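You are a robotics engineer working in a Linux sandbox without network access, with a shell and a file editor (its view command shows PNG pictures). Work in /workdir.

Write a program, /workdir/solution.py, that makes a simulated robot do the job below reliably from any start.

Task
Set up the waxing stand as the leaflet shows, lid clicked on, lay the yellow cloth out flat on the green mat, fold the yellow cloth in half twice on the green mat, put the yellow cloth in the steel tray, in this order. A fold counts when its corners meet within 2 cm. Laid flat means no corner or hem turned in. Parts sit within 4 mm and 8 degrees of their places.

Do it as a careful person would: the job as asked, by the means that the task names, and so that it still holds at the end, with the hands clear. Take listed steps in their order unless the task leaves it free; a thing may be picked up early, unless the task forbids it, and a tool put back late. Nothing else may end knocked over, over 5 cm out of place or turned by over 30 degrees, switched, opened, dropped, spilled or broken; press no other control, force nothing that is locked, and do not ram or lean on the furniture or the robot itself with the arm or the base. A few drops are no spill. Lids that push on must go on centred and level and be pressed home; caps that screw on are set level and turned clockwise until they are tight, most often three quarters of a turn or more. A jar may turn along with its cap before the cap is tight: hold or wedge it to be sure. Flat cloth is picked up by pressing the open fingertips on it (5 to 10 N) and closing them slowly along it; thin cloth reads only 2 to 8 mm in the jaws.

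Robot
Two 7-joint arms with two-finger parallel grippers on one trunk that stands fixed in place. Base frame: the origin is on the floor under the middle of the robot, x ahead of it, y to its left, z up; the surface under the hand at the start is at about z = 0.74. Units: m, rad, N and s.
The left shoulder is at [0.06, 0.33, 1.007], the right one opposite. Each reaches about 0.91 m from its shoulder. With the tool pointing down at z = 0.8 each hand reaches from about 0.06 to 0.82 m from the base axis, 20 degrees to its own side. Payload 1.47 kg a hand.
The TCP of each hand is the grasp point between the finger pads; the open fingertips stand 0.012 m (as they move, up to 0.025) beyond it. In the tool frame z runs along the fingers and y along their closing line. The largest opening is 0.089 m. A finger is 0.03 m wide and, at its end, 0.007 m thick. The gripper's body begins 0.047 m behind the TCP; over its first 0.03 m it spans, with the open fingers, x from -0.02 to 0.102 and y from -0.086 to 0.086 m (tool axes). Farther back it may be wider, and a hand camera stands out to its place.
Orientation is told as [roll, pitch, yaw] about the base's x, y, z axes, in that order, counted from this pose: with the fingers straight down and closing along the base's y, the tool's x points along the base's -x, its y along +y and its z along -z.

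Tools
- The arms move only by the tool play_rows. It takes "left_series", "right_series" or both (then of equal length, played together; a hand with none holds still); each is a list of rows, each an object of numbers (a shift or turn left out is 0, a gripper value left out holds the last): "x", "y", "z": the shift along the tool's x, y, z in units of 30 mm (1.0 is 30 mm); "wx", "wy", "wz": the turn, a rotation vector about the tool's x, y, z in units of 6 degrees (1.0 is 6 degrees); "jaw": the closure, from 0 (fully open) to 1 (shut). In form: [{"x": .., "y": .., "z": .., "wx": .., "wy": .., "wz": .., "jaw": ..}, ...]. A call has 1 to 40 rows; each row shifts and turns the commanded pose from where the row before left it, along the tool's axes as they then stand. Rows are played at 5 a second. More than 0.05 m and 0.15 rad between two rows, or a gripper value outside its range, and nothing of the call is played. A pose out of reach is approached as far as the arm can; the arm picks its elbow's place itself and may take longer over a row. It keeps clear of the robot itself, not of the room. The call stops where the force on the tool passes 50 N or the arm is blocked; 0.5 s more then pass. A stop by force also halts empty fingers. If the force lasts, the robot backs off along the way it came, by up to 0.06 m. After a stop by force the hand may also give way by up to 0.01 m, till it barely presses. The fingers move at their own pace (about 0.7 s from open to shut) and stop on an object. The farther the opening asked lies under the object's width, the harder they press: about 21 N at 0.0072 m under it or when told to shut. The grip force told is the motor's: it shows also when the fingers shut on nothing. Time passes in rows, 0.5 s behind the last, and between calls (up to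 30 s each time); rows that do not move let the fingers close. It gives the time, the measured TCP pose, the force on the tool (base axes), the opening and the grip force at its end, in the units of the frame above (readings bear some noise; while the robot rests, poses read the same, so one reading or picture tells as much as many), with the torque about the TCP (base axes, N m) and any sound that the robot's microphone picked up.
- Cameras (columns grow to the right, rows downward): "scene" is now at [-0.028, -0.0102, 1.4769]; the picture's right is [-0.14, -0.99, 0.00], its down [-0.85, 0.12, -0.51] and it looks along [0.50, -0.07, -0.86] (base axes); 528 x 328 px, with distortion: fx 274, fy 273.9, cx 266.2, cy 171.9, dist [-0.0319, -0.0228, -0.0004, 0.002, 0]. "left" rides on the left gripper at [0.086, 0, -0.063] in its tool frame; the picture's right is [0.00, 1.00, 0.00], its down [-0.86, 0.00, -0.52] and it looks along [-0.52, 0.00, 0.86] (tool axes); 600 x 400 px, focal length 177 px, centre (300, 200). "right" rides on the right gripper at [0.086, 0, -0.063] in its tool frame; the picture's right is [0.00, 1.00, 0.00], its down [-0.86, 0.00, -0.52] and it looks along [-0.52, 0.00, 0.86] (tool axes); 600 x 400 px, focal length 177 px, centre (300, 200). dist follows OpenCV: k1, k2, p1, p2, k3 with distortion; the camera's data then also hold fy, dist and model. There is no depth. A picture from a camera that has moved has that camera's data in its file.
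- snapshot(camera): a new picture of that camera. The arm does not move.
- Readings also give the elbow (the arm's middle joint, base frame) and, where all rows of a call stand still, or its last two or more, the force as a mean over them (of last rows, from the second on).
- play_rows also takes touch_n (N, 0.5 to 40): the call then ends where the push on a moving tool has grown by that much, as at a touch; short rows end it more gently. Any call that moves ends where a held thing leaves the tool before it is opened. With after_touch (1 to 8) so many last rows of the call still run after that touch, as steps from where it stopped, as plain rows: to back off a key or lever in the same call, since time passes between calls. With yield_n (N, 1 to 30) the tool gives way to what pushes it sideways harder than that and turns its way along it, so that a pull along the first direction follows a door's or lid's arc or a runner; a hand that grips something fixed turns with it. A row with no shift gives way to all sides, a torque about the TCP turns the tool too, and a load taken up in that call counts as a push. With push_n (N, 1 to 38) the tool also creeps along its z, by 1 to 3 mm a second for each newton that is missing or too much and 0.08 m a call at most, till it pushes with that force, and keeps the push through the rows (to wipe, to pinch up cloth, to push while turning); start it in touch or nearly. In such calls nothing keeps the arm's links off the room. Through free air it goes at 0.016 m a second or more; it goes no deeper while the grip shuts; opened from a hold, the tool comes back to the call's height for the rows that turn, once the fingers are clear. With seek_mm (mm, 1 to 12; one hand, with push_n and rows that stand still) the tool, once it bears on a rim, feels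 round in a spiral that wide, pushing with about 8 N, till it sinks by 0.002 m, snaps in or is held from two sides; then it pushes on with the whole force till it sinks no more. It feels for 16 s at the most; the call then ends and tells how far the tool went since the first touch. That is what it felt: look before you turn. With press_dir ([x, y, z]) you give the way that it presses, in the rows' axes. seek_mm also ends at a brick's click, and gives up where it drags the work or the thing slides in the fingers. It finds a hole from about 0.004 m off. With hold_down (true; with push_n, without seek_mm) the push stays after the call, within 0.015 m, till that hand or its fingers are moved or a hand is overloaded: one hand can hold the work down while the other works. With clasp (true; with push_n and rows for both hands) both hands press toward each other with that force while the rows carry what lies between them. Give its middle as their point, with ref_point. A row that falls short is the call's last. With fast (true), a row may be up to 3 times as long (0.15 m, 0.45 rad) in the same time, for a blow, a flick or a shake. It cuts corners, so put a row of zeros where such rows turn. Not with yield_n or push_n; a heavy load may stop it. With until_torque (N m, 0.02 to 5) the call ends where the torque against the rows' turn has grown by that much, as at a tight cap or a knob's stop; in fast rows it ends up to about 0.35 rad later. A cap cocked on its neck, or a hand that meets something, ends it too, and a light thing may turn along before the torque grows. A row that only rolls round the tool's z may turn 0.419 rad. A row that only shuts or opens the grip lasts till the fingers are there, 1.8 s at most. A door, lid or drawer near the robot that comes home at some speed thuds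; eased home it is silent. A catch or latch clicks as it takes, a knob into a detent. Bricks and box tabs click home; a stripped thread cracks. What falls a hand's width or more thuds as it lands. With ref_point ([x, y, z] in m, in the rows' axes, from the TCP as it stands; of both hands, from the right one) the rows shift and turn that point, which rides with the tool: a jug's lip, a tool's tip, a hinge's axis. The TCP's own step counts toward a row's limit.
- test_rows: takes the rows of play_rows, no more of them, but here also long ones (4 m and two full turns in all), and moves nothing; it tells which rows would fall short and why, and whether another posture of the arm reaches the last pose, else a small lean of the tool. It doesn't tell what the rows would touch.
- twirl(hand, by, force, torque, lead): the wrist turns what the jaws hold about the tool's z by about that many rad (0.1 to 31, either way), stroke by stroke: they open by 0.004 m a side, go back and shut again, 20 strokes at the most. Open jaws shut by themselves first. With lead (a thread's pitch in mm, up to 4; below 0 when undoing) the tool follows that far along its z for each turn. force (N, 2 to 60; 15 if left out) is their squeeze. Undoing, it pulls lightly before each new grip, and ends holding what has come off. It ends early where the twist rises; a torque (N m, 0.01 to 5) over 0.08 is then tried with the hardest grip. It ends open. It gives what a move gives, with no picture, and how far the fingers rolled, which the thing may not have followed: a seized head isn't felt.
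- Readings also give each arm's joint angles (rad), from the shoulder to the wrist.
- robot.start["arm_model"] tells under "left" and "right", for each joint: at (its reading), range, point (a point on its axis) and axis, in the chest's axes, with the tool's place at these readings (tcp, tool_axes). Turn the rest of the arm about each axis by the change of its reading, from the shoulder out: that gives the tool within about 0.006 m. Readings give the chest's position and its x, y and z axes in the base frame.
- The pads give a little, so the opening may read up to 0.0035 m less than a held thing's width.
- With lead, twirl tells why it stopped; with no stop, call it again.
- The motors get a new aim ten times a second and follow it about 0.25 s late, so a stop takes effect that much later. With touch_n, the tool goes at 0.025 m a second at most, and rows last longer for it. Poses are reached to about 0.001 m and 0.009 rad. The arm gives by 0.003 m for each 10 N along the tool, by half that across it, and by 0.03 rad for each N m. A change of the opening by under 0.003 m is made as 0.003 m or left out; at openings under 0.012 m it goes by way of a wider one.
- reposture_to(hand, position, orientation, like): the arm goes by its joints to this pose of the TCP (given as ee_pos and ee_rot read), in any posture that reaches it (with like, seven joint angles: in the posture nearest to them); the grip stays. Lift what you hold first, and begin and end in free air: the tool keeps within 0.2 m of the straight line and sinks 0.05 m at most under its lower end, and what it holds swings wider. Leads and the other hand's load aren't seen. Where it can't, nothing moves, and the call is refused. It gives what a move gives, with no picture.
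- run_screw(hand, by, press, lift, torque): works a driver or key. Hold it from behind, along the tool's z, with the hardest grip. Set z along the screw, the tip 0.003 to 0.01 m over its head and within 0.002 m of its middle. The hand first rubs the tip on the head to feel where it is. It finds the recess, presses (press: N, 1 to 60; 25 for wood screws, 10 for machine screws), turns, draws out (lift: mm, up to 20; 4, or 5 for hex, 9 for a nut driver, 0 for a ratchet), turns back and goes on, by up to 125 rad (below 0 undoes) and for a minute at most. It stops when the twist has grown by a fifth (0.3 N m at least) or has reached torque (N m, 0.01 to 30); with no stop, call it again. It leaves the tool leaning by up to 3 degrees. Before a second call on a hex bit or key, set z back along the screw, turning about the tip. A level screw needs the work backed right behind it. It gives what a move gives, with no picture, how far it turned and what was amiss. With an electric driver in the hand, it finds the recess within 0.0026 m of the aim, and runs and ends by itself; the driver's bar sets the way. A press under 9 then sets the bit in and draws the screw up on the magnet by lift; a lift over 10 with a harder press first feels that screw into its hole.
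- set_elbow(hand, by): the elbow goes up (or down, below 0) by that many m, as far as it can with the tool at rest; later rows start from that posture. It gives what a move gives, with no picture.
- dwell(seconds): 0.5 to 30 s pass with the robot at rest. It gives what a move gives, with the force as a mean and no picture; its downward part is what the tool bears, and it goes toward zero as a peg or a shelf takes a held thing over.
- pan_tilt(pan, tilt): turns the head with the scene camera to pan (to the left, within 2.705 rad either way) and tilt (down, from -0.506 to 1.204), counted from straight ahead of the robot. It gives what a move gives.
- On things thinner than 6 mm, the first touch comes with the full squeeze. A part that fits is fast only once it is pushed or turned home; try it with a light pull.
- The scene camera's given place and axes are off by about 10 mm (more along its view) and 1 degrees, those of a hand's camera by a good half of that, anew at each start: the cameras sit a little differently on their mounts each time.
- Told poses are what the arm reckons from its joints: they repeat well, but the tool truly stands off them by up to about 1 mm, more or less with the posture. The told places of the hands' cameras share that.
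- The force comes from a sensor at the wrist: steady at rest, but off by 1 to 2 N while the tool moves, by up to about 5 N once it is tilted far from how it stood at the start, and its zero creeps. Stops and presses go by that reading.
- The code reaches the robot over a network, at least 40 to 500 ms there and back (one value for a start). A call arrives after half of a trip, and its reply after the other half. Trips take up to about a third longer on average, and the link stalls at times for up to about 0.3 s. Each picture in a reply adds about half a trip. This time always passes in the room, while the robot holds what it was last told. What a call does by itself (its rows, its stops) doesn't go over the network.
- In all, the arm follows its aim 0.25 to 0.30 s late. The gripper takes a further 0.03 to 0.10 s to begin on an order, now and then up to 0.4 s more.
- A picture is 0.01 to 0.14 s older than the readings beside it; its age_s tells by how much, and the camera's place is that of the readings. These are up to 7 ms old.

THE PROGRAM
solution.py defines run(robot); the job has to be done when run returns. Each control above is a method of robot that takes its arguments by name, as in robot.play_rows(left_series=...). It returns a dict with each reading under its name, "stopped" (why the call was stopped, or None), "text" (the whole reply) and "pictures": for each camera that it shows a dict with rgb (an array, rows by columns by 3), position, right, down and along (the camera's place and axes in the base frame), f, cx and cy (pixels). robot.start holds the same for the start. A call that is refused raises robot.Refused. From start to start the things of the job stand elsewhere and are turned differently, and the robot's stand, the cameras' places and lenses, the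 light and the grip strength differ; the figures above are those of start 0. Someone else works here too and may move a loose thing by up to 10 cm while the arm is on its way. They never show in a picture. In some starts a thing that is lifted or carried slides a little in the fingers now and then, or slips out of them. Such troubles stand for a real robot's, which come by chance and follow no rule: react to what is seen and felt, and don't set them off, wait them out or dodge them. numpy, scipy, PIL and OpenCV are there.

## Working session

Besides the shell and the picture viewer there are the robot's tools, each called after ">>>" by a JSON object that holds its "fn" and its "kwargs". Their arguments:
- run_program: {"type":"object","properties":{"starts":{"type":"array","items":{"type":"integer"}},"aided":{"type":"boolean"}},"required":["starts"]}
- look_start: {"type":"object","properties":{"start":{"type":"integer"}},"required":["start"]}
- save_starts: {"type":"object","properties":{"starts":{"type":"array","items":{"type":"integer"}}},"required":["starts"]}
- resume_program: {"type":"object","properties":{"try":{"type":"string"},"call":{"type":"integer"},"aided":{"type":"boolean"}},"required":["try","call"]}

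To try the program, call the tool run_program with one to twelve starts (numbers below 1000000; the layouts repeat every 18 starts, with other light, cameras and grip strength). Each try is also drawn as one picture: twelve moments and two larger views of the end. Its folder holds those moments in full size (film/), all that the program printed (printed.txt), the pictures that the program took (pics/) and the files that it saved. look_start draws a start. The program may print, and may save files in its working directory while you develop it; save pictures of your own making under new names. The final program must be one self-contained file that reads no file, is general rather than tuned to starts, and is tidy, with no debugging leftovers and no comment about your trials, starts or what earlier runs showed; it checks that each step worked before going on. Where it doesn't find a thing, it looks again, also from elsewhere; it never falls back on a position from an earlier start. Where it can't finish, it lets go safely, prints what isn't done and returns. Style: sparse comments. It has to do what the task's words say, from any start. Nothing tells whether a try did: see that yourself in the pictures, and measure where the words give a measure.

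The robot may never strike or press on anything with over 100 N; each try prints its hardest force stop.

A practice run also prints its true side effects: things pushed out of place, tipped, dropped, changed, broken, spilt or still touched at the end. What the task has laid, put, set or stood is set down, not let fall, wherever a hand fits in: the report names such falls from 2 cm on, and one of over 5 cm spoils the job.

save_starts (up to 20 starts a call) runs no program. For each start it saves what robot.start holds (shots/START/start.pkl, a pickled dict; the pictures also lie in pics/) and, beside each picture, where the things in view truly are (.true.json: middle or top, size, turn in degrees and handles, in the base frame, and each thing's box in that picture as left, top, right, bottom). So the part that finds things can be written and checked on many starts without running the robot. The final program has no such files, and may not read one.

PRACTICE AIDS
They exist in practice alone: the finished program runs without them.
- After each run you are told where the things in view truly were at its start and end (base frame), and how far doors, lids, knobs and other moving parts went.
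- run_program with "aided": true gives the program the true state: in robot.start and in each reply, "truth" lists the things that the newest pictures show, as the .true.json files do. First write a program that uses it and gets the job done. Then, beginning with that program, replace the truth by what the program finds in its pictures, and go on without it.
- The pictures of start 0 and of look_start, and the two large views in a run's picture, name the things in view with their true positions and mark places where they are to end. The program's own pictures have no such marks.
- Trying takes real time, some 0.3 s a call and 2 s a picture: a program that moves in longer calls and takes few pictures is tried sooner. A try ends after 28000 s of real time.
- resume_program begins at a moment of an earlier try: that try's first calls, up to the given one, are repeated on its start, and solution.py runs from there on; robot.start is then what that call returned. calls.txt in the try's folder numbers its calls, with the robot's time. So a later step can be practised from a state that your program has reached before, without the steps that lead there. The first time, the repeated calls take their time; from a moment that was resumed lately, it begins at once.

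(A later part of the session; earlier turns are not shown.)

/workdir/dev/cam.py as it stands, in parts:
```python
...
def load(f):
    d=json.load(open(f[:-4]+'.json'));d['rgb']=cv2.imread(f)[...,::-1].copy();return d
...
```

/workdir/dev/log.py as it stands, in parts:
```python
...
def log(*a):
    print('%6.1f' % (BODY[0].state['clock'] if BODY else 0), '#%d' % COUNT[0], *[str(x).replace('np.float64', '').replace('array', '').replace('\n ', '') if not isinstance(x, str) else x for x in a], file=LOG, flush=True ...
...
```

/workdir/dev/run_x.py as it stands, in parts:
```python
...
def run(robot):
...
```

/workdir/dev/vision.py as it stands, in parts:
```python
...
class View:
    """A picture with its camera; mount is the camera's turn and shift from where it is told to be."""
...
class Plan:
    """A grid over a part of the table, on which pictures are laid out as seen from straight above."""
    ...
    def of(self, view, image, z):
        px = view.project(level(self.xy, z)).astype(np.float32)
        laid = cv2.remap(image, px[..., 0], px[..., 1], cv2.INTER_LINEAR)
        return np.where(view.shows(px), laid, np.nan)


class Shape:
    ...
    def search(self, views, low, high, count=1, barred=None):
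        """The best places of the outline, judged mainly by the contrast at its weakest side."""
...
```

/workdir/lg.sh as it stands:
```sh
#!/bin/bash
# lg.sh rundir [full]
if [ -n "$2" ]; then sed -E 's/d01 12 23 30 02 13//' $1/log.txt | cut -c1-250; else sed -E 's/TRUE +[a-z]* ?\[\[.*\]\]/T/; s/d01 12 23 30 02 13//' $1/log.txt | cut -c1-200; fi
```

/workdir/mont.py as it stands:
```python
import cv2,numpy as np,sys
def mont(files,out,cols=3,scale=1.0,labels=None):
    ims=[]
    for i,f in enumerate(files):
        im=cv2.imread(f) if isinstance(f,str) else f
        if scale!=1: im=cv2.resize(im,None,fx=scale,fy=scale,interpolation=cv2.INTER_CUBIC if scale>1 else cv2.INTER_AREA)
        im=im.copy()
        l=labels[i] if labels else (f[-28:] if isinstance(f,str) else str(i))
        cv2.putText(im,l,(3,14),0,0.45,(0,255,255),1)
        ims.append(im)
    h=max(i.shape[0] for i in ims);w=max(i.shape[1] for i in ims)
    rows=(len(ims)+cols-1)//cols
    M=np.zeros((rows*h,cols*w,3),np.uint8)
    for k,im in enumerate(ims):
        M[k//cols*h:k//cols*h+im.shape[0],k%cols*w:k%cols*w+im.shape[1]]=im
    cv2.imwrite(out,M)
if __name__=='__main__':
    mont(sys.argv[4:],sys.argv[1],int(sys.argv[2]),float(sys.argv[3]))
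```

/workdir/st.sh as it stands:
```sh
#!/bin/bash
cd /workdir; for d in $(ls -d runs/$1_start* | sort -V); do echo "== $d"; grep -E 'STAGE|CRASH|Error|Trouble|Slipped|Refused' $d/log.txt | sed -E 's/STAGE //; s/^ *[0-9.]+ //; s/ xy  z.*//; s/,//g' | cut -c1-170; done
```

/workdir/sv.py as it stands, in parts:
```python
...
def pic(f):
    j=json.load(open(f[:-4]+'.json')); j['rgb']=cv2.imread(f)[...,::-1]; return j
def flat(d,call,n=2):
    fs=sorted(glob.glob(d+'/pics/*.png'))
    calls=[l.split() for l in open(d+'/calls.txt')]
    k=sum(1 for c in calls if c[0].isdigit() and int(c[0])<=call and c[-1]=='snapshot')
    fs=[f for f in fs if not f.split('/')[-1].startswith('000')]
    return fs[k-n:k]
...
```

```bash
cd /workdir; cat dev/site.py; cat sv.py sr.py flap.py; ls runs | tail -30
```

```text
MAT = Shape(rectangle(MAT_SIDE, MAT_SIDE), MAT_TOP, 'green', 0.15, cell=0.007, yaws=(-0.8, 0.8))
PLATE = Shape(rectangle(0.25, 0.1), 0.748, 'bright', 0.3, cell=0.004)
LEAFLET = Shape(rectangle(0.03, 0.42), 0.745, 'bright', 0.4, cell=0.005, sides=(1, 2, 3), yaws=(-0.7, 0.7))
TRAY = Shape(rectangle(0.218, 0.218), 0.765, 'pale', 0.11, cell=0.003, yaws=(-np.pi / 4, np.pi / 4))
TRAY.cues = [('pale', (-0.5, 1, -0.5))]
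CAMERA = np.array([0.086, 0, -0.063])
PARK = {h: Pose([0.34, 0.42 * s, 1.06], 2.6 * s) for h, s in SIDE.items()}


def prism(outline, place, low, high):
    points = along_outline(outline, 0.008)[0]
    heights = np.linspace(low, high, int((high - low) / 0.012) + 2)
    return placed(np.concatenate([level(points, z) for z in heights]), place)


def strain(hand, pose):
    """What a pose costs the arm; infinite out of reach."""
    span = stretch(hand, pose)
    if not 0.135 < span < ARM_SPAN or wrist_room(hand, pose.p, pose.yaw) < 0.12:
        return np.inf
    return 40 * max(0, 0.19 - span) + 20 * max(0, span - 0.6) + 2.5 * np.linalg.norm(pose.lean)


def own_yaw(hand, p, yaw):
    """The same yaw, counted as the hand's last joint can take it."""
    middle = azimuth(hand, p) + SIDE[hand] * np.pi
    return middle + wrap(yaw - middle)


def drawn_in(hand, pose):
    while stretch(hand, pose) > ARM_SPAN:
        pose = pose.shifted(at(-0.005 * heading(azimuth(hand, pose.p)), 0))
    return pose


class Site:
    """What is known of the table, and moves that keep clear of it."""

    def __init__(self, body):
        self.body = body
        self.mounts = {}
        self.obstacles = {}
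        self.mat = self.leaflet = None

    def cloud(self, but=()):
        return np.concatenate([[[0, 0, 0]]] + [c for name, c in self.obstacles.items() if name not in but])

    def room(self, pose, width, cloud):
        corners = np.concatenate([box_corners(box) for box in hand_boxes(width)[[1, 2, 4, 5, 6, 7, 8]]])
        near = cloud[np.linalg.norm(cloud - pose.p + 0.1 * pose.R[:, 2], axis=1) < 0.25]
        above = np.min(corners @ pose.R[2]) + pose.p[2] - TABLE
        return min(above, clearance(pose, width, near)) if len(near) else above

    def other_hand(self, hand):
        other = HANDS[hand == 'left']
        pose = self.body.aim[other]
        wrist = pose.p - 0.27 * pose.R[:, 2]
        arm = np.linspace(wrist, self.body.state[other + '_elbow'], 8)[:, None] + 0.06 * np.r_[np.eye(3), -np.eye(3)]
        return np.r_[hand_points(pose, self.body.width(other)), arm.reshape(-1, 3)]

    def route(self, hand, goal, floor, width, but=()):
        """The lowest clear way up, across and down."""
        here, cloud = self.body.aim[hand], np.r_[self.cloud(but), self.other_hand(hand)]
        options = []
        for rise in np.arange(0, 0.2, 0.03):
            a, b = (drawn_in(hand, p.raised(max(p.p[2], floor + rise))) for p in (here, goal))
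            for share in (0.5, 0.0, 1.0):
                middle = a.toward(b, share)
                middle = drawn_in(hand, Pose((a.p + b.p) / 2, middle.yaw, middle.lean))
                poses = [p.toward(q, t) for p, q in ((a, middle), (middle, b)) for t in np.linspace(0, 1, 7)]
                room = min(self.room(p, width, cloud) for p in poses)
                sound = all(stretch(hand, p) > 0.135 and wrist_room(hand, p.p, p.yaw) > 0 for p in poses)
                options.append((min(room, 0.02) - (not sound), -len(options), [a, middle, b, goal]))
                if options[-1][0] >= 0.02:
                    return options[-1][2]
        return max(options)[2]

    def tuck(self, hand):
        elbow = np.array(self.body.state[hand + '_elbow'])[:2] - SHOULDER[hand][:2]
        if abs(elbow @ heading(azimuth(hand, self.body.aim[hand].p) + np.pi / 2)) > 0.07:
            self.body.call('set_elbow', hand=hand, by=0.2)

    def travel(self, hand, goal, floor=0.86, jaw=None, but=(), **options):
        body = self.body
        width = body.width(hand) if jaw is None else max(body.width(hand), OPENING * (1 - jaw))
        self.tuck(hand)
        arrived = body.go(hand, *self.route(hand, goal, floor, width, but), jaw=jaw, rest=2, **options)
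        self.tuck(hand)
        return arrived

    def park(self, *hands):
        for hand in hands:
            self.travel(hand, PARK[hand], floor=0.95)

    def look(self, camera):
        view = View(self.body.call('snapshot', camera=camera)['pictures'][camera], self.mounts.get(camera, np.zeros(6)))
        if camera in HANDS:
            pose = self.body.pose(camera)
            for box in [*hand_boxes(self.body.width(camera))[:6], np.array([(-0.03, -0.056, -0.056), (0.032, 0.056, -0.045)])]:
                view.hide(box_corners(box) @ pose.R.T + pose.p)
        return view

    def viewpoint(self, hand, point, yaw=None, lean=None, behind=0.0):
        """A pose that brings the hand's camera to the point or as near to it as may be."""
        cloud, way = np.r_[self.cloud(), self.other_hand(hand)], heading(azimuth(hand, point))
        wish = self.body.aim[hand].yaw if yaw is None else own_yaw(hand, point, yaw)
        options = []
        for turn in np.arange(-3, 3.1, 0.25):
            for tilt in [0 * way, 0.2 * way, 0.4 * way] if lean is None else [lean]:
                for back in (0, 0.02, 0.05, 0.1, 0.15, 0.2, 0.3, -0.05, -0.1):
                    pose = Pose(point, wish + turn, tilt)
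                    pose = pose.shifted(at(-back * way, 0) - pose.R @ (CAMERA - [behind, 0, 0]))
                    cost = strain(hand, pose) + 25 * abs(back) + abs(turn) * (0.3 if yaw is None else 4)
                    options.append((cost, len(options), pose))
        for cost, _, pose in sorted(options):
            if np.isfinite(cost) and self.room(pose, OPENING, cloud) > 0.02:
                return pose
        raise Trouble('found no place to look from')

    def look_from(self, hand, point, yaw=None, lean=None, jaw=None, behind=0.0):
        self.travel(hand, self.viewpoint(hand, point, yaw, lean, behind), jaw=jaw)
        return self.look(hand)

    def find_mat(self):
        self.body.follow({h: [self.body.aim[h].raised(max(1.03, self.body.aim[h].p[2]))] for h in HANDS}, jaw=1)
        self.park(*HANDS)
        for head in (None, (0, 1.0), (0.4, 0.9), (-0.4, 0.9), (0, 0.7)):
            if head:
                self.body.call('pan_tilt', pan=head[0], tilt=head[1])
            view = self.look('scene')
            for place in MAT.search([view], (0.25, -0.5), (0.85, 0.5)):
                self.mat, share = MAT.fit([view], place)
                if share > 0.4:
                    return
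        raise Trouble('the green mat is not to be seen')

    def calibrate(self, camera, views):
        """Finds how a camera really sits, from the mat's edges in its pictures."""
        x = np.r_[np.zeros(6), self.mat]
        doubt = np.r_[[0.02] * 3, [0.01] * 3, [0.02, 0.02, 0.05] if camera in HANDS else [1e-5] * 3]

        def misfit(y, seen):
            for view in views:
                view.set_mount(y[:6])
            return np.r_[MAT.misfit(views, seen, y[6:]), (y - np.r_[np.zeros(6), self.mat]) / doubt]

        for reach in (25, 8, 3, 2):
            seen = [MAT.sightings(view, x[6:], reach, all_sides=True) for view in views]
            x = least_squares(misfit, x, loss='cauchy', f_scale=reach / 6, x_scale=doubt, args=(seen,)).x
            off = misfit(x, seen)[:-9]
        if np.sum(np.abs(off) < 1) < 100 * len(views):
            return False
        self.mounts[camera], self.mat = x[:6], x[6:]
        return True

    def study_mat(self, hand):
        side, views = SIDE[hand], []
        for attempt in range(2):
            for ahead, aside, height, yaw, lean in ((0.05, 0.2, 0.28, 3.1, 0), (0.05, -0.05, 0.2, 3.1, 0),
                                                    (-0.1, -0.1, 0.25, 1.6, 0), (0.0, -0.05, 0.25, 1.6, 0.4),
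                                                    (-0.1, 0.1, 0.3, 0.3, 0)):
                point = at(self.mat[:2] + [ahead, side * aside], TABLE + height + 0.03 * attempt)
                views.append(self.look_from(hand, point, side * yaw, np.array([0, -side * lean]), jaw=1))
            if self.calibrate(hand, views):
                return views
        raise Trouble(f'the {hand} camera does not show the mat clearly')

    def note_leaflet(self, views):
        for place in LEAFLET.search(views, self.mat[:2] + [0.1, -0.3], self.mat[:2] + [0.45, 0.7]):
            across, up = np.meshgrid(np.linspace(-0.22, 0.22, 23), np.linspace(0, 1, 18))
            sheet = np.stack([0.193 * up - 0.018, across, TABLE + 0.268 * up], -1).reshape(-1, 3)
            self.leaflet, self.obstacles['leaflet'] = place, placed(sheet, place)

    def behind_leaflet(self, xy):
        if self.leaflet is None:
            return np.zeros(xy.shape[:-1], bool)
        ahead, aside = np.moveaxis(turned(xy - self.leaflet[:2], -self.leaflet[2]), -1, 0)
        return (ahead > -0.02) & (np.abs(aside) < 0.21 + 0.2 * ahead)
import sys,glob,cv2,re,json,numpy as np
from mont import mont
# sv.py cols scale run:call ... ; the survey pair that ends with that call, laid flat
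import importlib.util
src=open('dev/motion.py').read()+open('dev/vision.py').read()
exec(src)
def pic(f):
    j=json.load(open(f[:-4]+'.json')); j['rgb']=cv2.imread(f)[...,::-1]; return j
def flat(d,call,n=2):
    fs=sorted(glob.glob(d+'/pics/*.png'))
    calls=[l.split() for l in open(d+'/calls.txt')]
    k=sum(1 for c in calls if c[0].isdigit() and int(c[0])<=call and c[-1]=='snapshot')
    fs=[f for f in fs if not f.split('/')[-1].startswith('000')]
    return fs[k-n:k]
if __name__=='__main__':
    ims=[];names=[]
    for a in sys.argv[3:]:
        r,c=a.split(':'); d=glob.glob('runs/'+r.replace('_','_start'))[0]
        import pickle
        S=pickle.load(open((glob.glob(d+'/site.pkl') or ['runs/038_start0/site.pkl'])[0],'rb'))
        plan=Plan(S['mat'][:2]-0.22,S['mat'][:2]+0.22,0.001); tot=0;W=0
        for f in flat(d,int(c)):
            cam=f.split('_')[-1][:-4]; v=View(pic(f),S['mounts'].get(cam,np.zeros(6)))
            laid=np.stack([plan.of(v,np.ascontiguousarray(v.rgb[...,i]),0.745) for i in (2,1,0)],-1)
            w=(np.isfinite(laid[...,0])/np.linalg.norm(level(plan.xy,0.745)-v.position,axis=-1)**40)[...,None]
            tot=tot+w*np.nan_to_num(laid);W=W+w
        im=(tot/np.maximum(W,1e-9))[::-1,::-1]; im=np.clip(im*220/np.percentile(im,97),0,255)
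        ims.append(np.ascontiguousarray(im.astype(np.uint8)));names.append(a)
    mont(ims,'v/a.png',int(sys.argv[1]),float(sys.argv[2]),names)
import sys,glob,cv2,pickle,numpy as np
from mont import mont
from sv import *
# sr.py cols scale run ... ; every survey pair of a (resumed) run, laid flat
def lay(d,fs):
    S=pickle.load(open(d+'/site.pkl','rb')); plan=Plan(S['mat'][:2]-0.22,S['mat'][:2]+0.22,0.001); tot=0;W=0
    for f in fs:
        cam=f.split('_')[-1][:-4]; v=View(pic(f),S['mounts'].get(cam,np.zeros(6)))
        laid=np.stack([plan.of(v,np.ascontiguousarray(v.rgb[...,i]),0.745) for i in (2,1,0)],-1)
        w=(np.isfinite(laid[...,0])/np.linalg.norm(level(plan.xy,0.745)-v.position,axis=-1)**40)[...,None]
        tot=tot+w*np.nan_to_num(laid);W=W+w
    im=(tot/np.maximum(W,1e-9))[::-1,::-1]
    return np.ascontiguousarray(np.clip(im*220/np.percentile(im,97),0,255).astype(np.uint8))
ims=[];names=[]
for a in sys.argv[3:]:
    r,_,sel=a.partition(':'); d=glob.glob('runs/'+(r.replace('_','_start') if '_' in r else r+'_*'))[0]
    fs=sorted(f for f in glob.glob(d+'/pics/*.png') if not f.split('/')[-1].startswith('000'))
    n=lambda f:int(f.split('/')[-1].split('_')[0])
    pairs=[(f,g) for f,g in zip(fs,fs[1:]) if f.endswith('left.png') and g.endswith('right.png') and n(g)==n(f)+1 and abs(pic(f)['position'][2]-1.02)<0.03 and abs(pic(g)['position'][2]-1.02)<0.03]
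    for k in ([int(k) for k in sel.split(',')] if sel else range(len(pairs))):
        if -len(pairs)<=k<len(pairs): ims.append(lay(d,pairs[k])); names.append(f'{r}:{k}')
mont(ims,'v/a.png',int(sys.argv[1]),float(sys.argv[2]),names)
import re,glob,sys,numpy as np
for d in sorted(sum([glob.glob(f'runs/{r}_start*') for r in sys.argv[1:]],[])):
    try: L=open(d+'/log.txt').read().split('\n')
    except: continue
    out=[];k=0
    def T(i):
        for j in range(i,min(i+3,len(L))):
            m=re.search(r'TRUE.*?(\[\[.*\]\])',L[j])
            if m: return np.array(eval(m.group(1)))
    laid=0
    for i,l in enumerate(L):
        if ' trailed' in l: laid=0
        if ' laid' in l:
            laid+=1
        m=re.search(r' tip \[\s*([-\d.]+)\s+([-\d.]+)\s*\]',l)
        if m and laid==1:
            o=T(i+1); 
            prev=[j for j in range(i) if ' laid' in L[j]][-1]; o=T(prev)
            tip=np.array([float(m.group(1)),float(m.group(2))])
            out.append('c0 %s c2 %s'%tuple((np.r_[o[c,:2]-tip,o[c,2]-0.744]*1000).round().astype(int) for c in (0,2)))
        if 'lifted' in l and laid==1: out.append(l.split('lifted')[1].strip())
        if 'STAGE rough' in l: out.append('=> '+l.split('open')[1][:6]+'\n    ')
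    print(d[5:],' '.join(out).rstrip())
075_start4
076_start4
077_start4
078_start4
079_start4
080_start4
081_start4
082_start4
083_start4
084_start4
085_start4
086_start4
087_start4
088_start1
089_start1
090_start0
090_start1
090_start10
090_start11
090_start12
090_start13
090_start15
090_start17
090_start2
090_start3
090_start8
090_start9
091_start9
092_start9
093_start9
```

```bash
cd /workdir; ls; ls runs/089_start1/pics | grep png | tr '\n' ' '; ./lg.sh runs/089_start1 1 | head -60; ./lg.sh runs/088_start1 1 | head -40
```

```text
__pycache__
at.py
crop.py
dev
flap.py
last.sh
lg.sh
m1.py
m2.py
m3.py
mk.sh
mont.py
pics
pinchstat.py
pp.py
pr.sh
runs
shots
solution.py
sr.py
st.sh
start0
sv.py
sv.sh
v
171_right.png 173_left.png 174_right.png 183_right.png 191_left.png 192_right.png 198_right.png 206_right.png 209_right.png 217_left.png 218_right.png  316.7 #0 CHECKPOINT 
 319.0 #3 survey 0.996 True blunt [4. 4. 3. 6.] sides [306. 313. 311. 315.]
 319.0 #3    TRUE  [[0.74, 0.19, 0.744], [0.425, 0.194, 0.746], [0.417, -0.119, 0.744], [0.732, -0.116, 0.753]] open 0.98 top 0.753  [315, 313, 315, 306, 447, 436]
 327.7 #6   imbalance [ 0.06 -0.24] [(6.9), (7.6)]
 336.9 #7 pinched [(([0.5775, 0.1772, 0.7695]), ([ 0., -0.]), 0.0021), (([ 0.5772, -0.108 ,  0.769 ]), ([ 0., -0.]), 0.0053)]
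 338.8 #8 lifted [0.0021, 0.0021]
 338.8 #8    TRUE  [[0.736, 0.189, 0.744], [0.447, 0.195, 0.745], [0.436, -0.119, 0.744], [0.716, -0.119, 0.754]] open 0.9 top 0.762  [289, 314, 280, 309, 430, 414]
 345.4 #11    TRUE hang [[0.423, 0.19, 0.757], [0.398, 0.2, 0.784], [0.401, -0.112, 0.766], [0.411, -0.115, 0.771]] open 0.1 top 0.924  [38, 313, 12, 306, 303, 316]
 352.3 #14    TRUE down [[0.434, 0.187, 0.746], [0.462, 0.199, 0.745], [0.448, -0.115, 0.744], [0.458, -0.123, 0.744]] open 0.5 top 0.762  [30, 314, 13, 311, 302, 322]
 360.3 #19 survey 0.518 True blunt [4. 6. 7. 8.] sides [308. 169. 306. 153.]
 360.3 #19    TRUE  [[0.434, 0.187, 0.746], [0.462, 0.198, 0.745], [0.451, -0.116, 0.745], [0.458, -0.123, 0.744]] open 0.51 top 0.756  [30, 314, 10, 311, 303, 321]
 360.3 #19 STAGE fold1 open 0.51 [30, 314, 10, 311, 303, 321] xy [30, 314, 10, 311, 303, 321] z [2, 1, 1, 0]
 360.3 #19 fold 2 [0.4408 0.0302] [0.5983 0.0367] right
 376.1 #24   imbalance [0.38 0.48] [(6.0), (7.8)]
 378.7 #25   imbalance [ 0.11 -0.32] [(6.3), (6.2)]
 380.7 #26   imbalance [-0.04 -0.32] [(6.3), (6.0)]
 382.6 #27   imbalance [-0.11 -0.32] [(6.2), (7.4)]
 384.4 #28   imbalance [0.09 0.16] [(6.3), (7.4)]
 393.6 #29 pinched [(([0.4467, 0.0347, 0.7726]), ([0.4 , 0.03]), 0.0061), (([0.5884, 0.038 , 0.7706]), ([0.01, 0.01]), 0.0071)]
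 395.8 #30 lifted [0.0023, 0.0017]
 395.8 #30    TRUE  [[0.435, 0.175, 0.747], [0.466, 0.181, 0.745], [0.45, -0.102, 0.744], [0.455, -0.113, 0.744]] open 0.47 top 0.77  [32, 283, 12, 289, 277, 294]
 402.2 #34    TRUE hang [[0.437, 0.147, 0.765], [0.476, 0.158, 0.76], [0.442, 0.136, 0.784], [0.446, 0.142, 0.769]] open 0.07 top 0.927  [41, 47, 17, 11, 23, 35]
 408.0 #36    TRUE down [[0.448, 0.099, 0.752], [0.484, 0.111, 0.746], [0.442, 0.077, 0.744], [0.449, 0.096, 0.748]] open 0.26 top 0.765  [38, 54, 21, 5, 24, 38]
 423.9 #42 survey 0.277 True blunt [7. 2. 6. 8.] sides [151. 169. 155. 157.]
 423.9 #42    TRUE  [[0.448, 0.098, 0.752], [0.484, 0.108, 0.746], [0.442, 0.077, 0.744], [0.45, 0.096, 0.749]] open 0.28 top 0.76  [38, 52, 21, 4, 23, 36]
 423.9 #42 STAGE fold2 open 0.28 [38, 52, 21, 4, 23, 36] xy [37, 52, 21, 3, 22, 36] z [8, 2, 0, 5]
 316.7 #0 CHECKPOINT 
 319.0 #3 survey 0.997 True blunt [3. 4. 3. 6.] sides [306. 314. 311. 315.]
 319.0 #3    TRUE  [[0.74, 0.19, 0.744], [0.425, 0.194, 0.746], [0.417, -0.119, 0.744], [0.732, -0.116, 0.753]] open 0.98 top 0.753  [315, 313, 315, 306, 447, 436]
 327.7 #6   imbalance [ 0.24 -0.09] [(6.4), (6.2)]
 332.3 #7 pinched [(([0.5827, 0.178 , 0.7694]), ([0.01, 0.  ]), 0.0021), (([ 0.5809, -0.108 ,  0.7691]), ([0., 0.]), 0.0021)]
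 333.9 #8 lifted [0.0021, 0.0021]
 333.9 #8    TRUE  [[0.726, 0.192, 0.744], [0.439, 0.195, 0.745], [0.435, -0.121, 0.744], [0.719, -0.12, 0.754]] open 0.91 top 0.763  [287, 316, 284, 312, 427, 422]
 340.5 #10    TRUE hang [[0.402, 0.195, 0.767], [0.386, 0.192, 0.768], [0.392, -0.118, 0.767], [0.4, -0.112, 0.77]] open 0.09 top 0.924  [16, 310, 10, 307, 313, 304]
 352.9 #17 survey 0.509 True blunt [3. 5. 2. 3.] sides [312. 158. 314. 155.]
 352.9 #17    TRUE  [[0.446, 0.195, 0.747], [0.445, 0.192, 0.748], [0.446, -0.122, 0.744], [0.448, -0.119, 0.744]] open 0.5 top 0.752  [3, 314, 4, 314, 317, 311]
 352.9 #17 STAGE fold1 open 0.5 [3, 314, 4, 314, 317, 311] xy [3, 314, 4, 314, 317, 311] z [3, 4, 0, 0]
 352.9 #17 fold 2 [0.4409 0.0355] [0.5988 0.0375] right
 368.6 #22   imbalance [-0.22] [(5.8)]
 374.3 #24   imbalance [0.1] [(5.8)]
 383.6 #25 pinched [(([0.4591, 0.0379, 0.7709]), ([0.16, 0.  ]), 0.0057)]
 385.2 #26 lifted [0.0023]
 385.2 #26    TRUE  [[0.425, 0.167, 0.747], [0.429, 0.161, 0.747], [0.435, -0.1, 0.744], [0.438, -0.104, 0.744]] open 0.47 top 0.773  [7, 261, 5, 271, 267, 265]
 397.9 #32   imbalance [0.65] [(6.3)]
 399.9 #33   imbalance [-0.46] [(7.7)]
 401.7 #34   imbalance [-0.29] [(8.0)]
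 403.5 #35   imbalance [-0.12] [(6.6)]
 411.7 #36 pinched [(([0.5863, 0.0367, 0.7706]), ([ 0.01, -0.  ]), 0.0071)]
 414.9 #38 lifted [0.0023]
 414.9 #38    TRUE  [[0.437, 0.168, 0.747], [0.444, 0.162, 0.748], [0.451, -0.098, 0.745], [0.448, -0.103, 0.744]] open 0.42 top 0.788  [9, 260, 6, 271, 266, 265]
 420.4 #41    TRUE hang [[0.447, 0.159, 0.761], [0.463, 0.166, 0.772], [0.462, 0.12, 0.774], [0.463, 0.142, 0.761]] open 0.09 top 0.935  [21, 46, 26, 23, 44, 26]
 428.6 #45    TRUE down [[0.444, 0.095, 0.748], [0.461, 0.097, 0.746], [0.469, 0.077, 0.744], [0.46, 0.104, 0.745]] open 0.23 top 0.78  [17, 22, 28, 19, 31, 7]
 446.5 #51 survey 0.257 True blunt [ 5. 13. 17.  2.] sides [146. 161. 137. 154.]
 446.5 #51    TRUE  [[0.435, 0.085, 0.746], [0.453, 0.089, 0.745], [0.47, 0.077, 0.744], [0.46, 0.103, 0.746]] open 0.26 top 0.772  [18, 21, 28, 31, 36, 16]
 446.5 #51 STAGE fold2 open 0.26 [18, 21, 28, 31, 36, 16] xy [18, 21, 28, 31, 36, 16] z [2, 1, 0, 2]
```

```bash
cd /workdir; cat pinchstat.py; cat mont.py; python3 - <<'E'
import cv2
from mont import mont
fs=['183_right','198_right','206_right','209_right']
mont([cv2.imread(f'runs/089_start1/pics/{f}.png') for f in fs],'v/a.png',2,1.4,fs)
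E
```

```text
import re,glob,sys,collections
rows=[]
for d in sorted(glob.glob('runs/0[5-7]*_start*')):
    try: L=open(d+'/log.txt').read().split('\n')
    except: continue
    kind='?';imb=None;first=True
    for l in L:
        m=re.match(r'\s*[\d.]+ #(\d+) (.*)',l)
        if not m: continue
        t=m.group(2).strip()
        for k in ('heap','tip','survey','fold 2','stow'):
            if t.startswith(k): kind=k;first=True
        if t.startswith('STAGE'): kind='after '+t.split()[1];first=True
        if t.startswith('imbalance'): imb=t[10:]
        if t.startswith('lifted'):
            if first: rows.append((kind,d[5:],eval(t[7:]),imb))
            first=False
by=collections.defaultdict(list)
for k,d,w,i in rows: by[k]+= [round(x*1e4) for x in w]
for k,v in by.items(): print(k,len(v),sorted(v))
for r in rows:
    if r[0]=='tip' and min(r[2])<0.0015: print(r)
import cv2,numpy as np,sys
def mont(files,out,cols=3,scale=1.0,labels=None):
    ims=[]
    for i,f in enumerate(files):
        im=cv2.imread(f) if isinstance(f,str) else f
        if scale!=1: im=cv2.resize(im,None,fx=scale,fy=scale,interpolation=cv2.INTER_CUBIC if scale>1 else cv2.INTER_AREA)
        im=im.copy()
        l=labels[i] if labels else (f[-28:] if isinstance(f,str) else str(i))
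        cv2.putText(im,l,(3,14),0,0.45,(0,255,255),1)
        ims.append(im)
    h=max(i.shape[0] for i in ims);w=max(i.shape[1] for i in ims)
    rows=(len(ims)+cols-1)//cols
    M=np.zeros((rows*h,cols*w,3),np.uint8)
    for k,im in enumerate(ims):
        M[k//cols*h:k//cols*h+im.shape[0],k%cols*w:k%cols*w+im.shape[1]]=im
    cv2.imwrite(out,M)
if __name__=='__main__':
    mont(sys.argv[4:],sys.argv[1],int(sys.argv[2]),float(sys.argv[3]))
```

View /workdir/v/a.png

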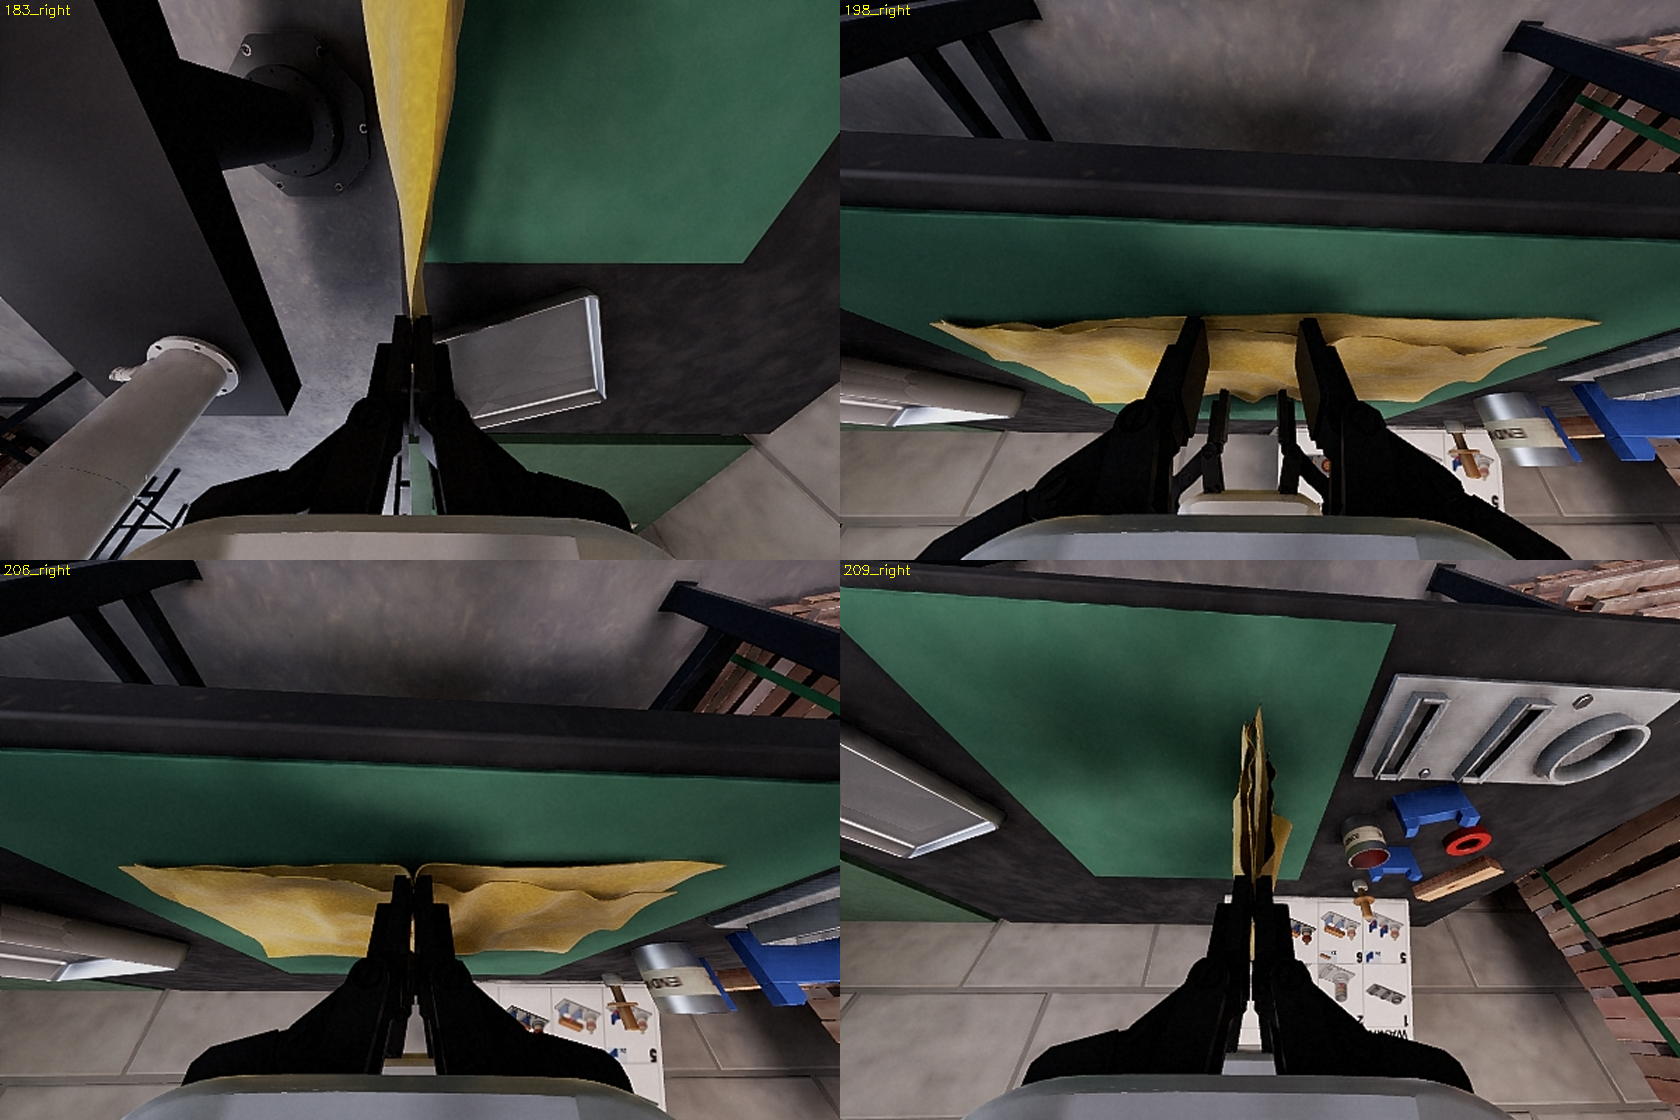

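```bash
cd /workdir; cat > ps2.py <<'E'
import re,glob,sys,numpy as np,collections
rows=[]
for d in sorted(glob.glob('runs/0[4-9]*_start*')):
    try: L=open(d+'/log.txt').read().split('\n')
    except: continue
    kind='?';first=True;prev=None
    for i,l in enumerate(L):
        m=re.match(r'\s*[\d.]+ #(\d+) (.*)',l)
        if not m: continue
        t=m.group(2).strip()
        for k in ('heap','tip','survey','fold 2','stow'):
            if t.startswith(k): kind=k;first=True
        if t.startswith('TRUE'):
            mm=re.search(r'(\[\[.*?\]\])',t)
            if mm: prev=np.array(eval(mm.group(1)))
        if t.startswith('pinched') and first and prev is not None:
            first=False
            try: P=eval(t[8:]); W=eval(L[i+1].split('lifted')[1]); after=np.array(eval(re.search(r'(\[\[.*?\]\])',L[i+2]).group(1)))
            except Exception as e: continue
            for p,w in zip(P,W):
                xy=np.array(p[0][:2]); c=int(np.argmin(np.linalg.norm(after[:,:2]-xy,axis=1)))
                dist=np.linalg.norm(prev[c,:2]-xy)
                if kind=='survey' and dist<0.07 and len(P)==2:
                    rows.append((c,d[5:],round(w*1e4),round(dist*1000),round(1000*np.linalg.norm(after[c,:2]-prev[c,:2])),round(1000*np.linalg.norm(after[c,:2]-xy)),round(1000*(after[c,2]-0.744))))
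for c in range(4):
    print('corner',c)
    for r in rows:
        if r[0]==c: print('  ',r[1:])
E
python3 ps2.py
```

```text
corner 0
   ('065_start6', 20, 45, 4, 45, 15)
   ('072_start10', 16, 52, 37, 19, 1)
   ('072_start4', 21, 41, 30, 33, 13)
   ('072_start4', 16, 54, 37, 31, 6)
   ('090_start0', 13, 52, 28, 24, 5)
   ('090_start11', 21, 44, 3, 43, 27)
   ('090_start12', 12, 56, 32, 24, 0)
   ('090_start13', 20, 45, 7, 40, 16)
   ('090_start13', 16, 42, 10, 36, 11)
   ('090_start15', 13, 52, 29, 23, 0)
   ('090_start15', 20, 28, 30, 58, 0)
   ('090_start9', 17, 50, 12, 45, -1)
corner 1
   ('071_start1', 21, 35, 10, 28, 0)
   ('071_start1', 21, 35, 21, 14, 0)
   ('071_start3', 20, 33, 8, 27, 0)
   ('071_start3', 20, 35, 7, 28, 0)
   ('071_start6', 20, 36, 13, 26, 0)
   ('071_start6', 20, 34, 14, 24, 0)
   ('072_start1', 21, 52, 36, 15, 0)
   ('072_start13', 20, 54, 40, 14, 0)
   ('072_start13', 16, 38, 17, 21, 0)
   ('072_start17', 16, 54, 25, 29, 0)
   ('072_start17', 24, 54, 37, 17, 0)
   ('090_start0', 13, 47, 4, 45, 1)
   ('090_start1', 17, 45, 4, 41, 13)
   ('090_start12', 19, 51, 38, 14, 0)
   ('090_start12', 17, 46, 14, 54, 0)
   ('090_start12', 19, 53, 37, 15, 0)
   ('090_start12', 0, 44, 8, 46, 4)
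   ('090_start13', 0, 43, 10, 42, 0)
   ('090_start15', 8, 45, 3, 42, 1)
   ('090_start17', 20, 53, 32, 22, 3)
   ('090_start17', 20, 54, 38, 16, 0)
   ('090_start17', 20, 57, 13, 63, 0)
   ('090_start2', 72, 47, 33, 16, 11)
   ('090_start3', 0, 44, 4, 43, 0)
   ('090_start9', 25, 39, 38, 1, 32)
corner 2
   ('065_start6', 20, 42, 5, 39, 23)
   ('071_start1', 21, 38, 5, 32, 0)
   ('071_start1', 21, 24, 22, 13, 0)
   ('071_start3', 20, 36, 8, 29, 0)
   ('071_start3', 20, 33, 10, 24, 0)
   ('071_start6', 20, 40, 10, 32, 0)
   ('071_start6', 20, 34, 12, 23, 0)
   ('072_start1', 17, 56, 46, 10, -1)
   ('072_start13', 12, 54, 28, 26, 0)
   ('072_start13', 0, 37, 3, 35, 0)
   ('072_start17', 16, 55, 47, 8, 0)
   ('072_start17', 16, 54, 38, 19, 17)
   ('072_start3', 35, 21, 23, 5, 7)
   ('072_start3', 20, 26, 7, 23, 0)
   ('072_start9', 25, 51, 53, 7, 6)
   ('090_start0', 21, 44, 13, 36, 25)
   ('090_start1', 21, 45, 16, 31, 26)
   ('090_start12', 0, 54, 22, 34, 7)
   ('090_start12', 19, 47, 1, 46, 13)
   ('090_start12', 19, 43, 39, 24, 9)
   ('090_start12', 24, 44, 3, 44, 3)
   ('090_start13', 20, 12, 4, 11, 0)
   ('090_start15', 20, 47, 6, 49, 8)
   ('090_start17', 0, 56, 3, 53, 0)
   ('090_start17', 0, 54, 10, 45, 2)
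   ('090_start17', 20, 46, 4, 44, 18)
   ('090_start2', 12, 53, 35, 18, 8)
   ('090_start3', 35, 47, 12, 36, 11)
   ('090_start9', 17, 55, 36, 21, 11)
corner 3
   ('072_start10', 20, 53, 38, 15, 0)
   ('072_start3', 20, 50, 35, 15, 0)
   ('072_start3', 25, 48, 33, 15, 4)
   ('072_start4', 23, 54, 38, 16, 0)
   ('072_start4', 21, 50, 37, 13, 0)
   ('072_start9', 20, 53, 37, 16, 0)
   ('090_start0', 21, 52, 39, 13, 0)
   ('090_start11', 75, 39, 11, 29, 7)
   ('090_start12', 19, 51, 37, 15, 0)
   ('090_start13', 16, 35, 8, 28, 12)
   ('090_start13', 23, 32, 4, 28, 11)
   ('090_start15', 20, 47, 43, 21, 1)
   ('090_start15', 27, 51, 5, 56, 23)
   ('090_start9', 20, 52, 35, 17, 0)
```

```bash
cd /workdir; python3 sr.py 4 0.8 090_0:0 090_1:0 090_2:0 090_3:0 090_8:0 090_9:0 090_10:0 090_11:0 090_12:0 090_13:0 090_15:0 090_17:0; ./st.sh 090 | grep -A1 '==' | grep -v '^--' | paste - - | cut -c1-120
```

```text
== runs/090_start0	#94 open_up open 0.51 [157 251 236 189 307 263]
== runs/090_start1	#97 open_up open 0.51 [174 259 235 216 327 295]
== runs/090_start2	#97 open_up open 0.61 [147 236 267 238 288 328]
== runs/090_start3	#95 open_up open 0.56 [154 264 229 203 292 303]
== runs/090_start8	#90 open_up open 0.26 [199 109 202 199 92 275]
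== runs/090_start9	#92 open_up open 0.45 [123 201 228 174 213 277]
== runs/090_start10	#87 open_up open 0.44 [174 177 239 148 245 274]
== runs/090_start11	#89 open_up open 0.5 [141 232 270 212 275 305]
== runs/090_start12	#100 open_up open 0.63 [132 281 269 219 288 325]
== runs/090_start13	#94 open_up open 0.44 [179 181 220 154 247 269]
== runs/090_start15	#95 open_up open 0.52 [136 251 257 243 305 314]
== runs/090_start17	#97 open_up open 0.7 [158 306 288 196 256 353]
```

View /workdir/v/a.png

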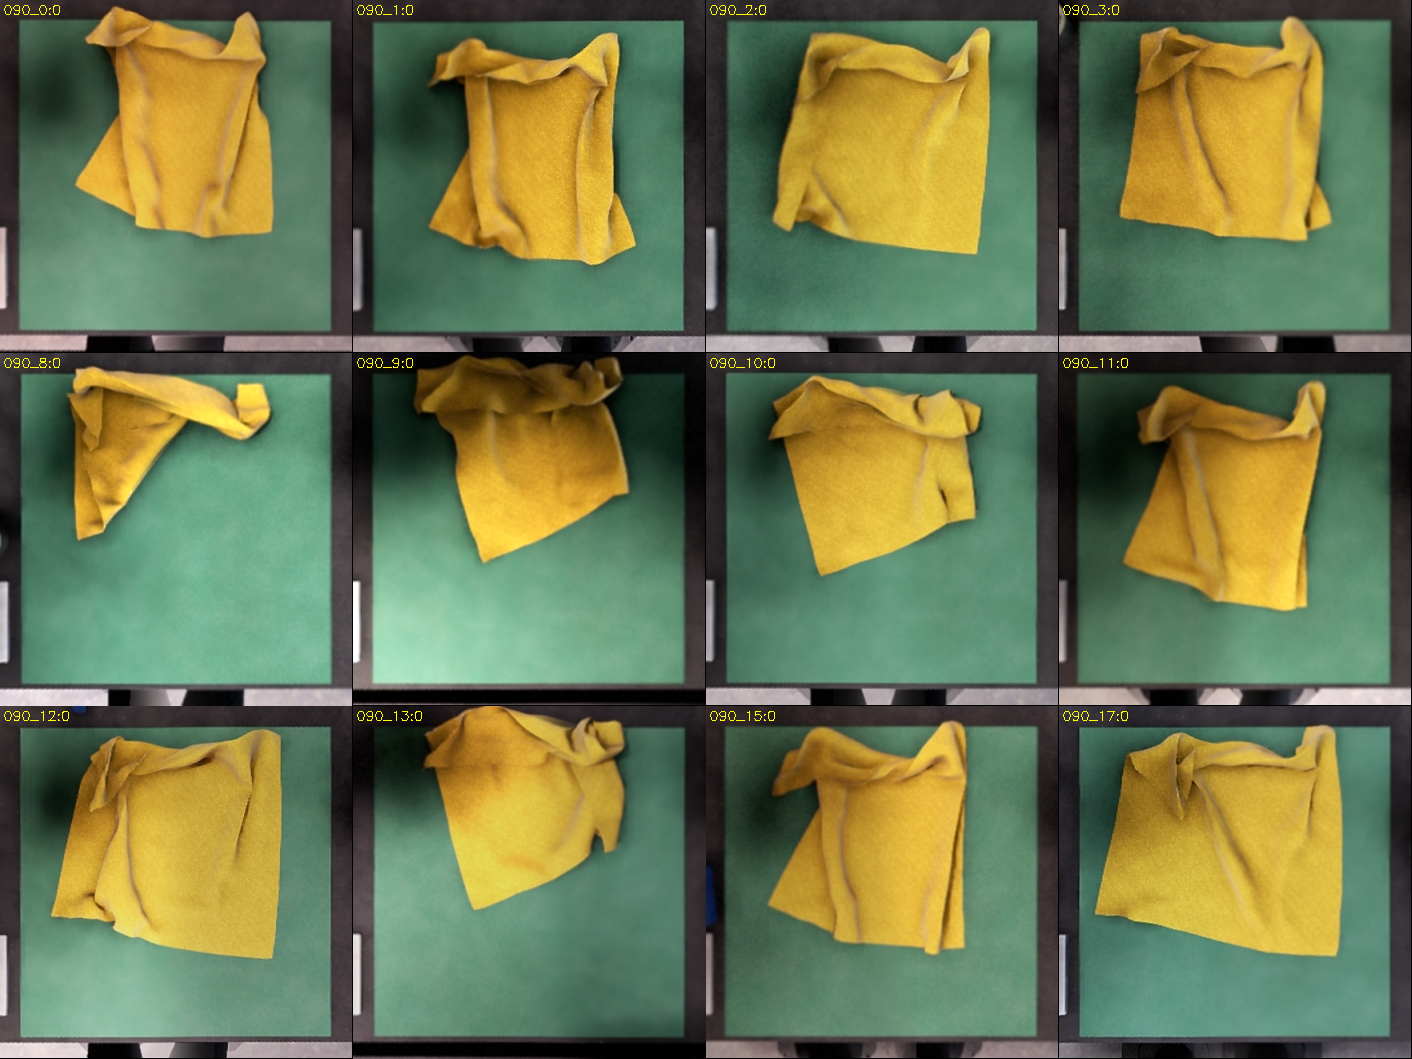

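```bash
cd /workdir; cat > tv.py <<'E'
import sys,glob,cv2,pickle,re,numpy as np
from mont import mont
from sv import *
# tv.py cols scale half word k run... : the picture before the k-th log line that begins with word, laid flat round the logged point
cols,scale,half,word,k=int(sys.argv[1]),float(sys.argv[2]),float(sys.argv[3]),sys.argv[4],int(sys.argv[5])
ims=[];names=[]
for a in sys.argv[6:]:
  for d in sorted(glob.glob('runs/'+(a.replace('_','_start') if '_' in a else a+'_*')),key=lambda s:int(s.split('start')[1])):
    S=pickle.load(open(d+'/site.pkl','rb'))
    L=[l for l in open(d+'/log.txt') if re.match(r'\s*[\d.]+ #\d+ '+word+' ',l)]
    if len(L)<=k: continue
    l=L[k]; call=int(l.split()[1][1:]); xy=np.array([float(v) for v in re.search(r'\[([^\]]*)\]',l).group(1).split()[:2]])
    calls=[c.split() for c in open(d+'/calls.txt')]; calls=[c for c in calls if c[0].isdigit()]
    total=int(re.findall(r'#(\d+)',open(d+'/log.txt').read())[-1]); 
    off=int(re.search(r'first (\d+)',open(d+'/resumed.txt').read()).group(1)) if glob.glob(d+'/resumed.txt') else 0
    f=flat(d,call+off,1)[0]; cam=f.split('_')[-1][:-4]; v=View(pic(f),S['mounts'].get(cam,np.zeros(6)))
    plan=Plan(xy-half,xy+half,0.0007)
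    im=np.nan_to_num(np.stack([plan.of(v,np.ascontiguousarray(v.rgb[...,i]),0.745) for i in (2,1,0)],-1))[::-1,::-1]
    ims.append(np.ascontiguousarray(np.clip(im*220/np.percentile(im,97),0,255).astype(np.uint8)));names.append(d[5:])
mont(ims,'v/a.png',cols,scale,names)
E
python3 tv.py 6 0.8 0.11 tip 0 090; cp v/a.png v/b.png; python3 tv.py 6 0.8 0.11 tip 1 090; python3 -c "
import cv2,numpy as np
cv2.imwrite('v/a.png',np.vstack([cv2.imread('v/b.png'),cv2.imread('v/a.png')]))"
```

```text
(no output)
```

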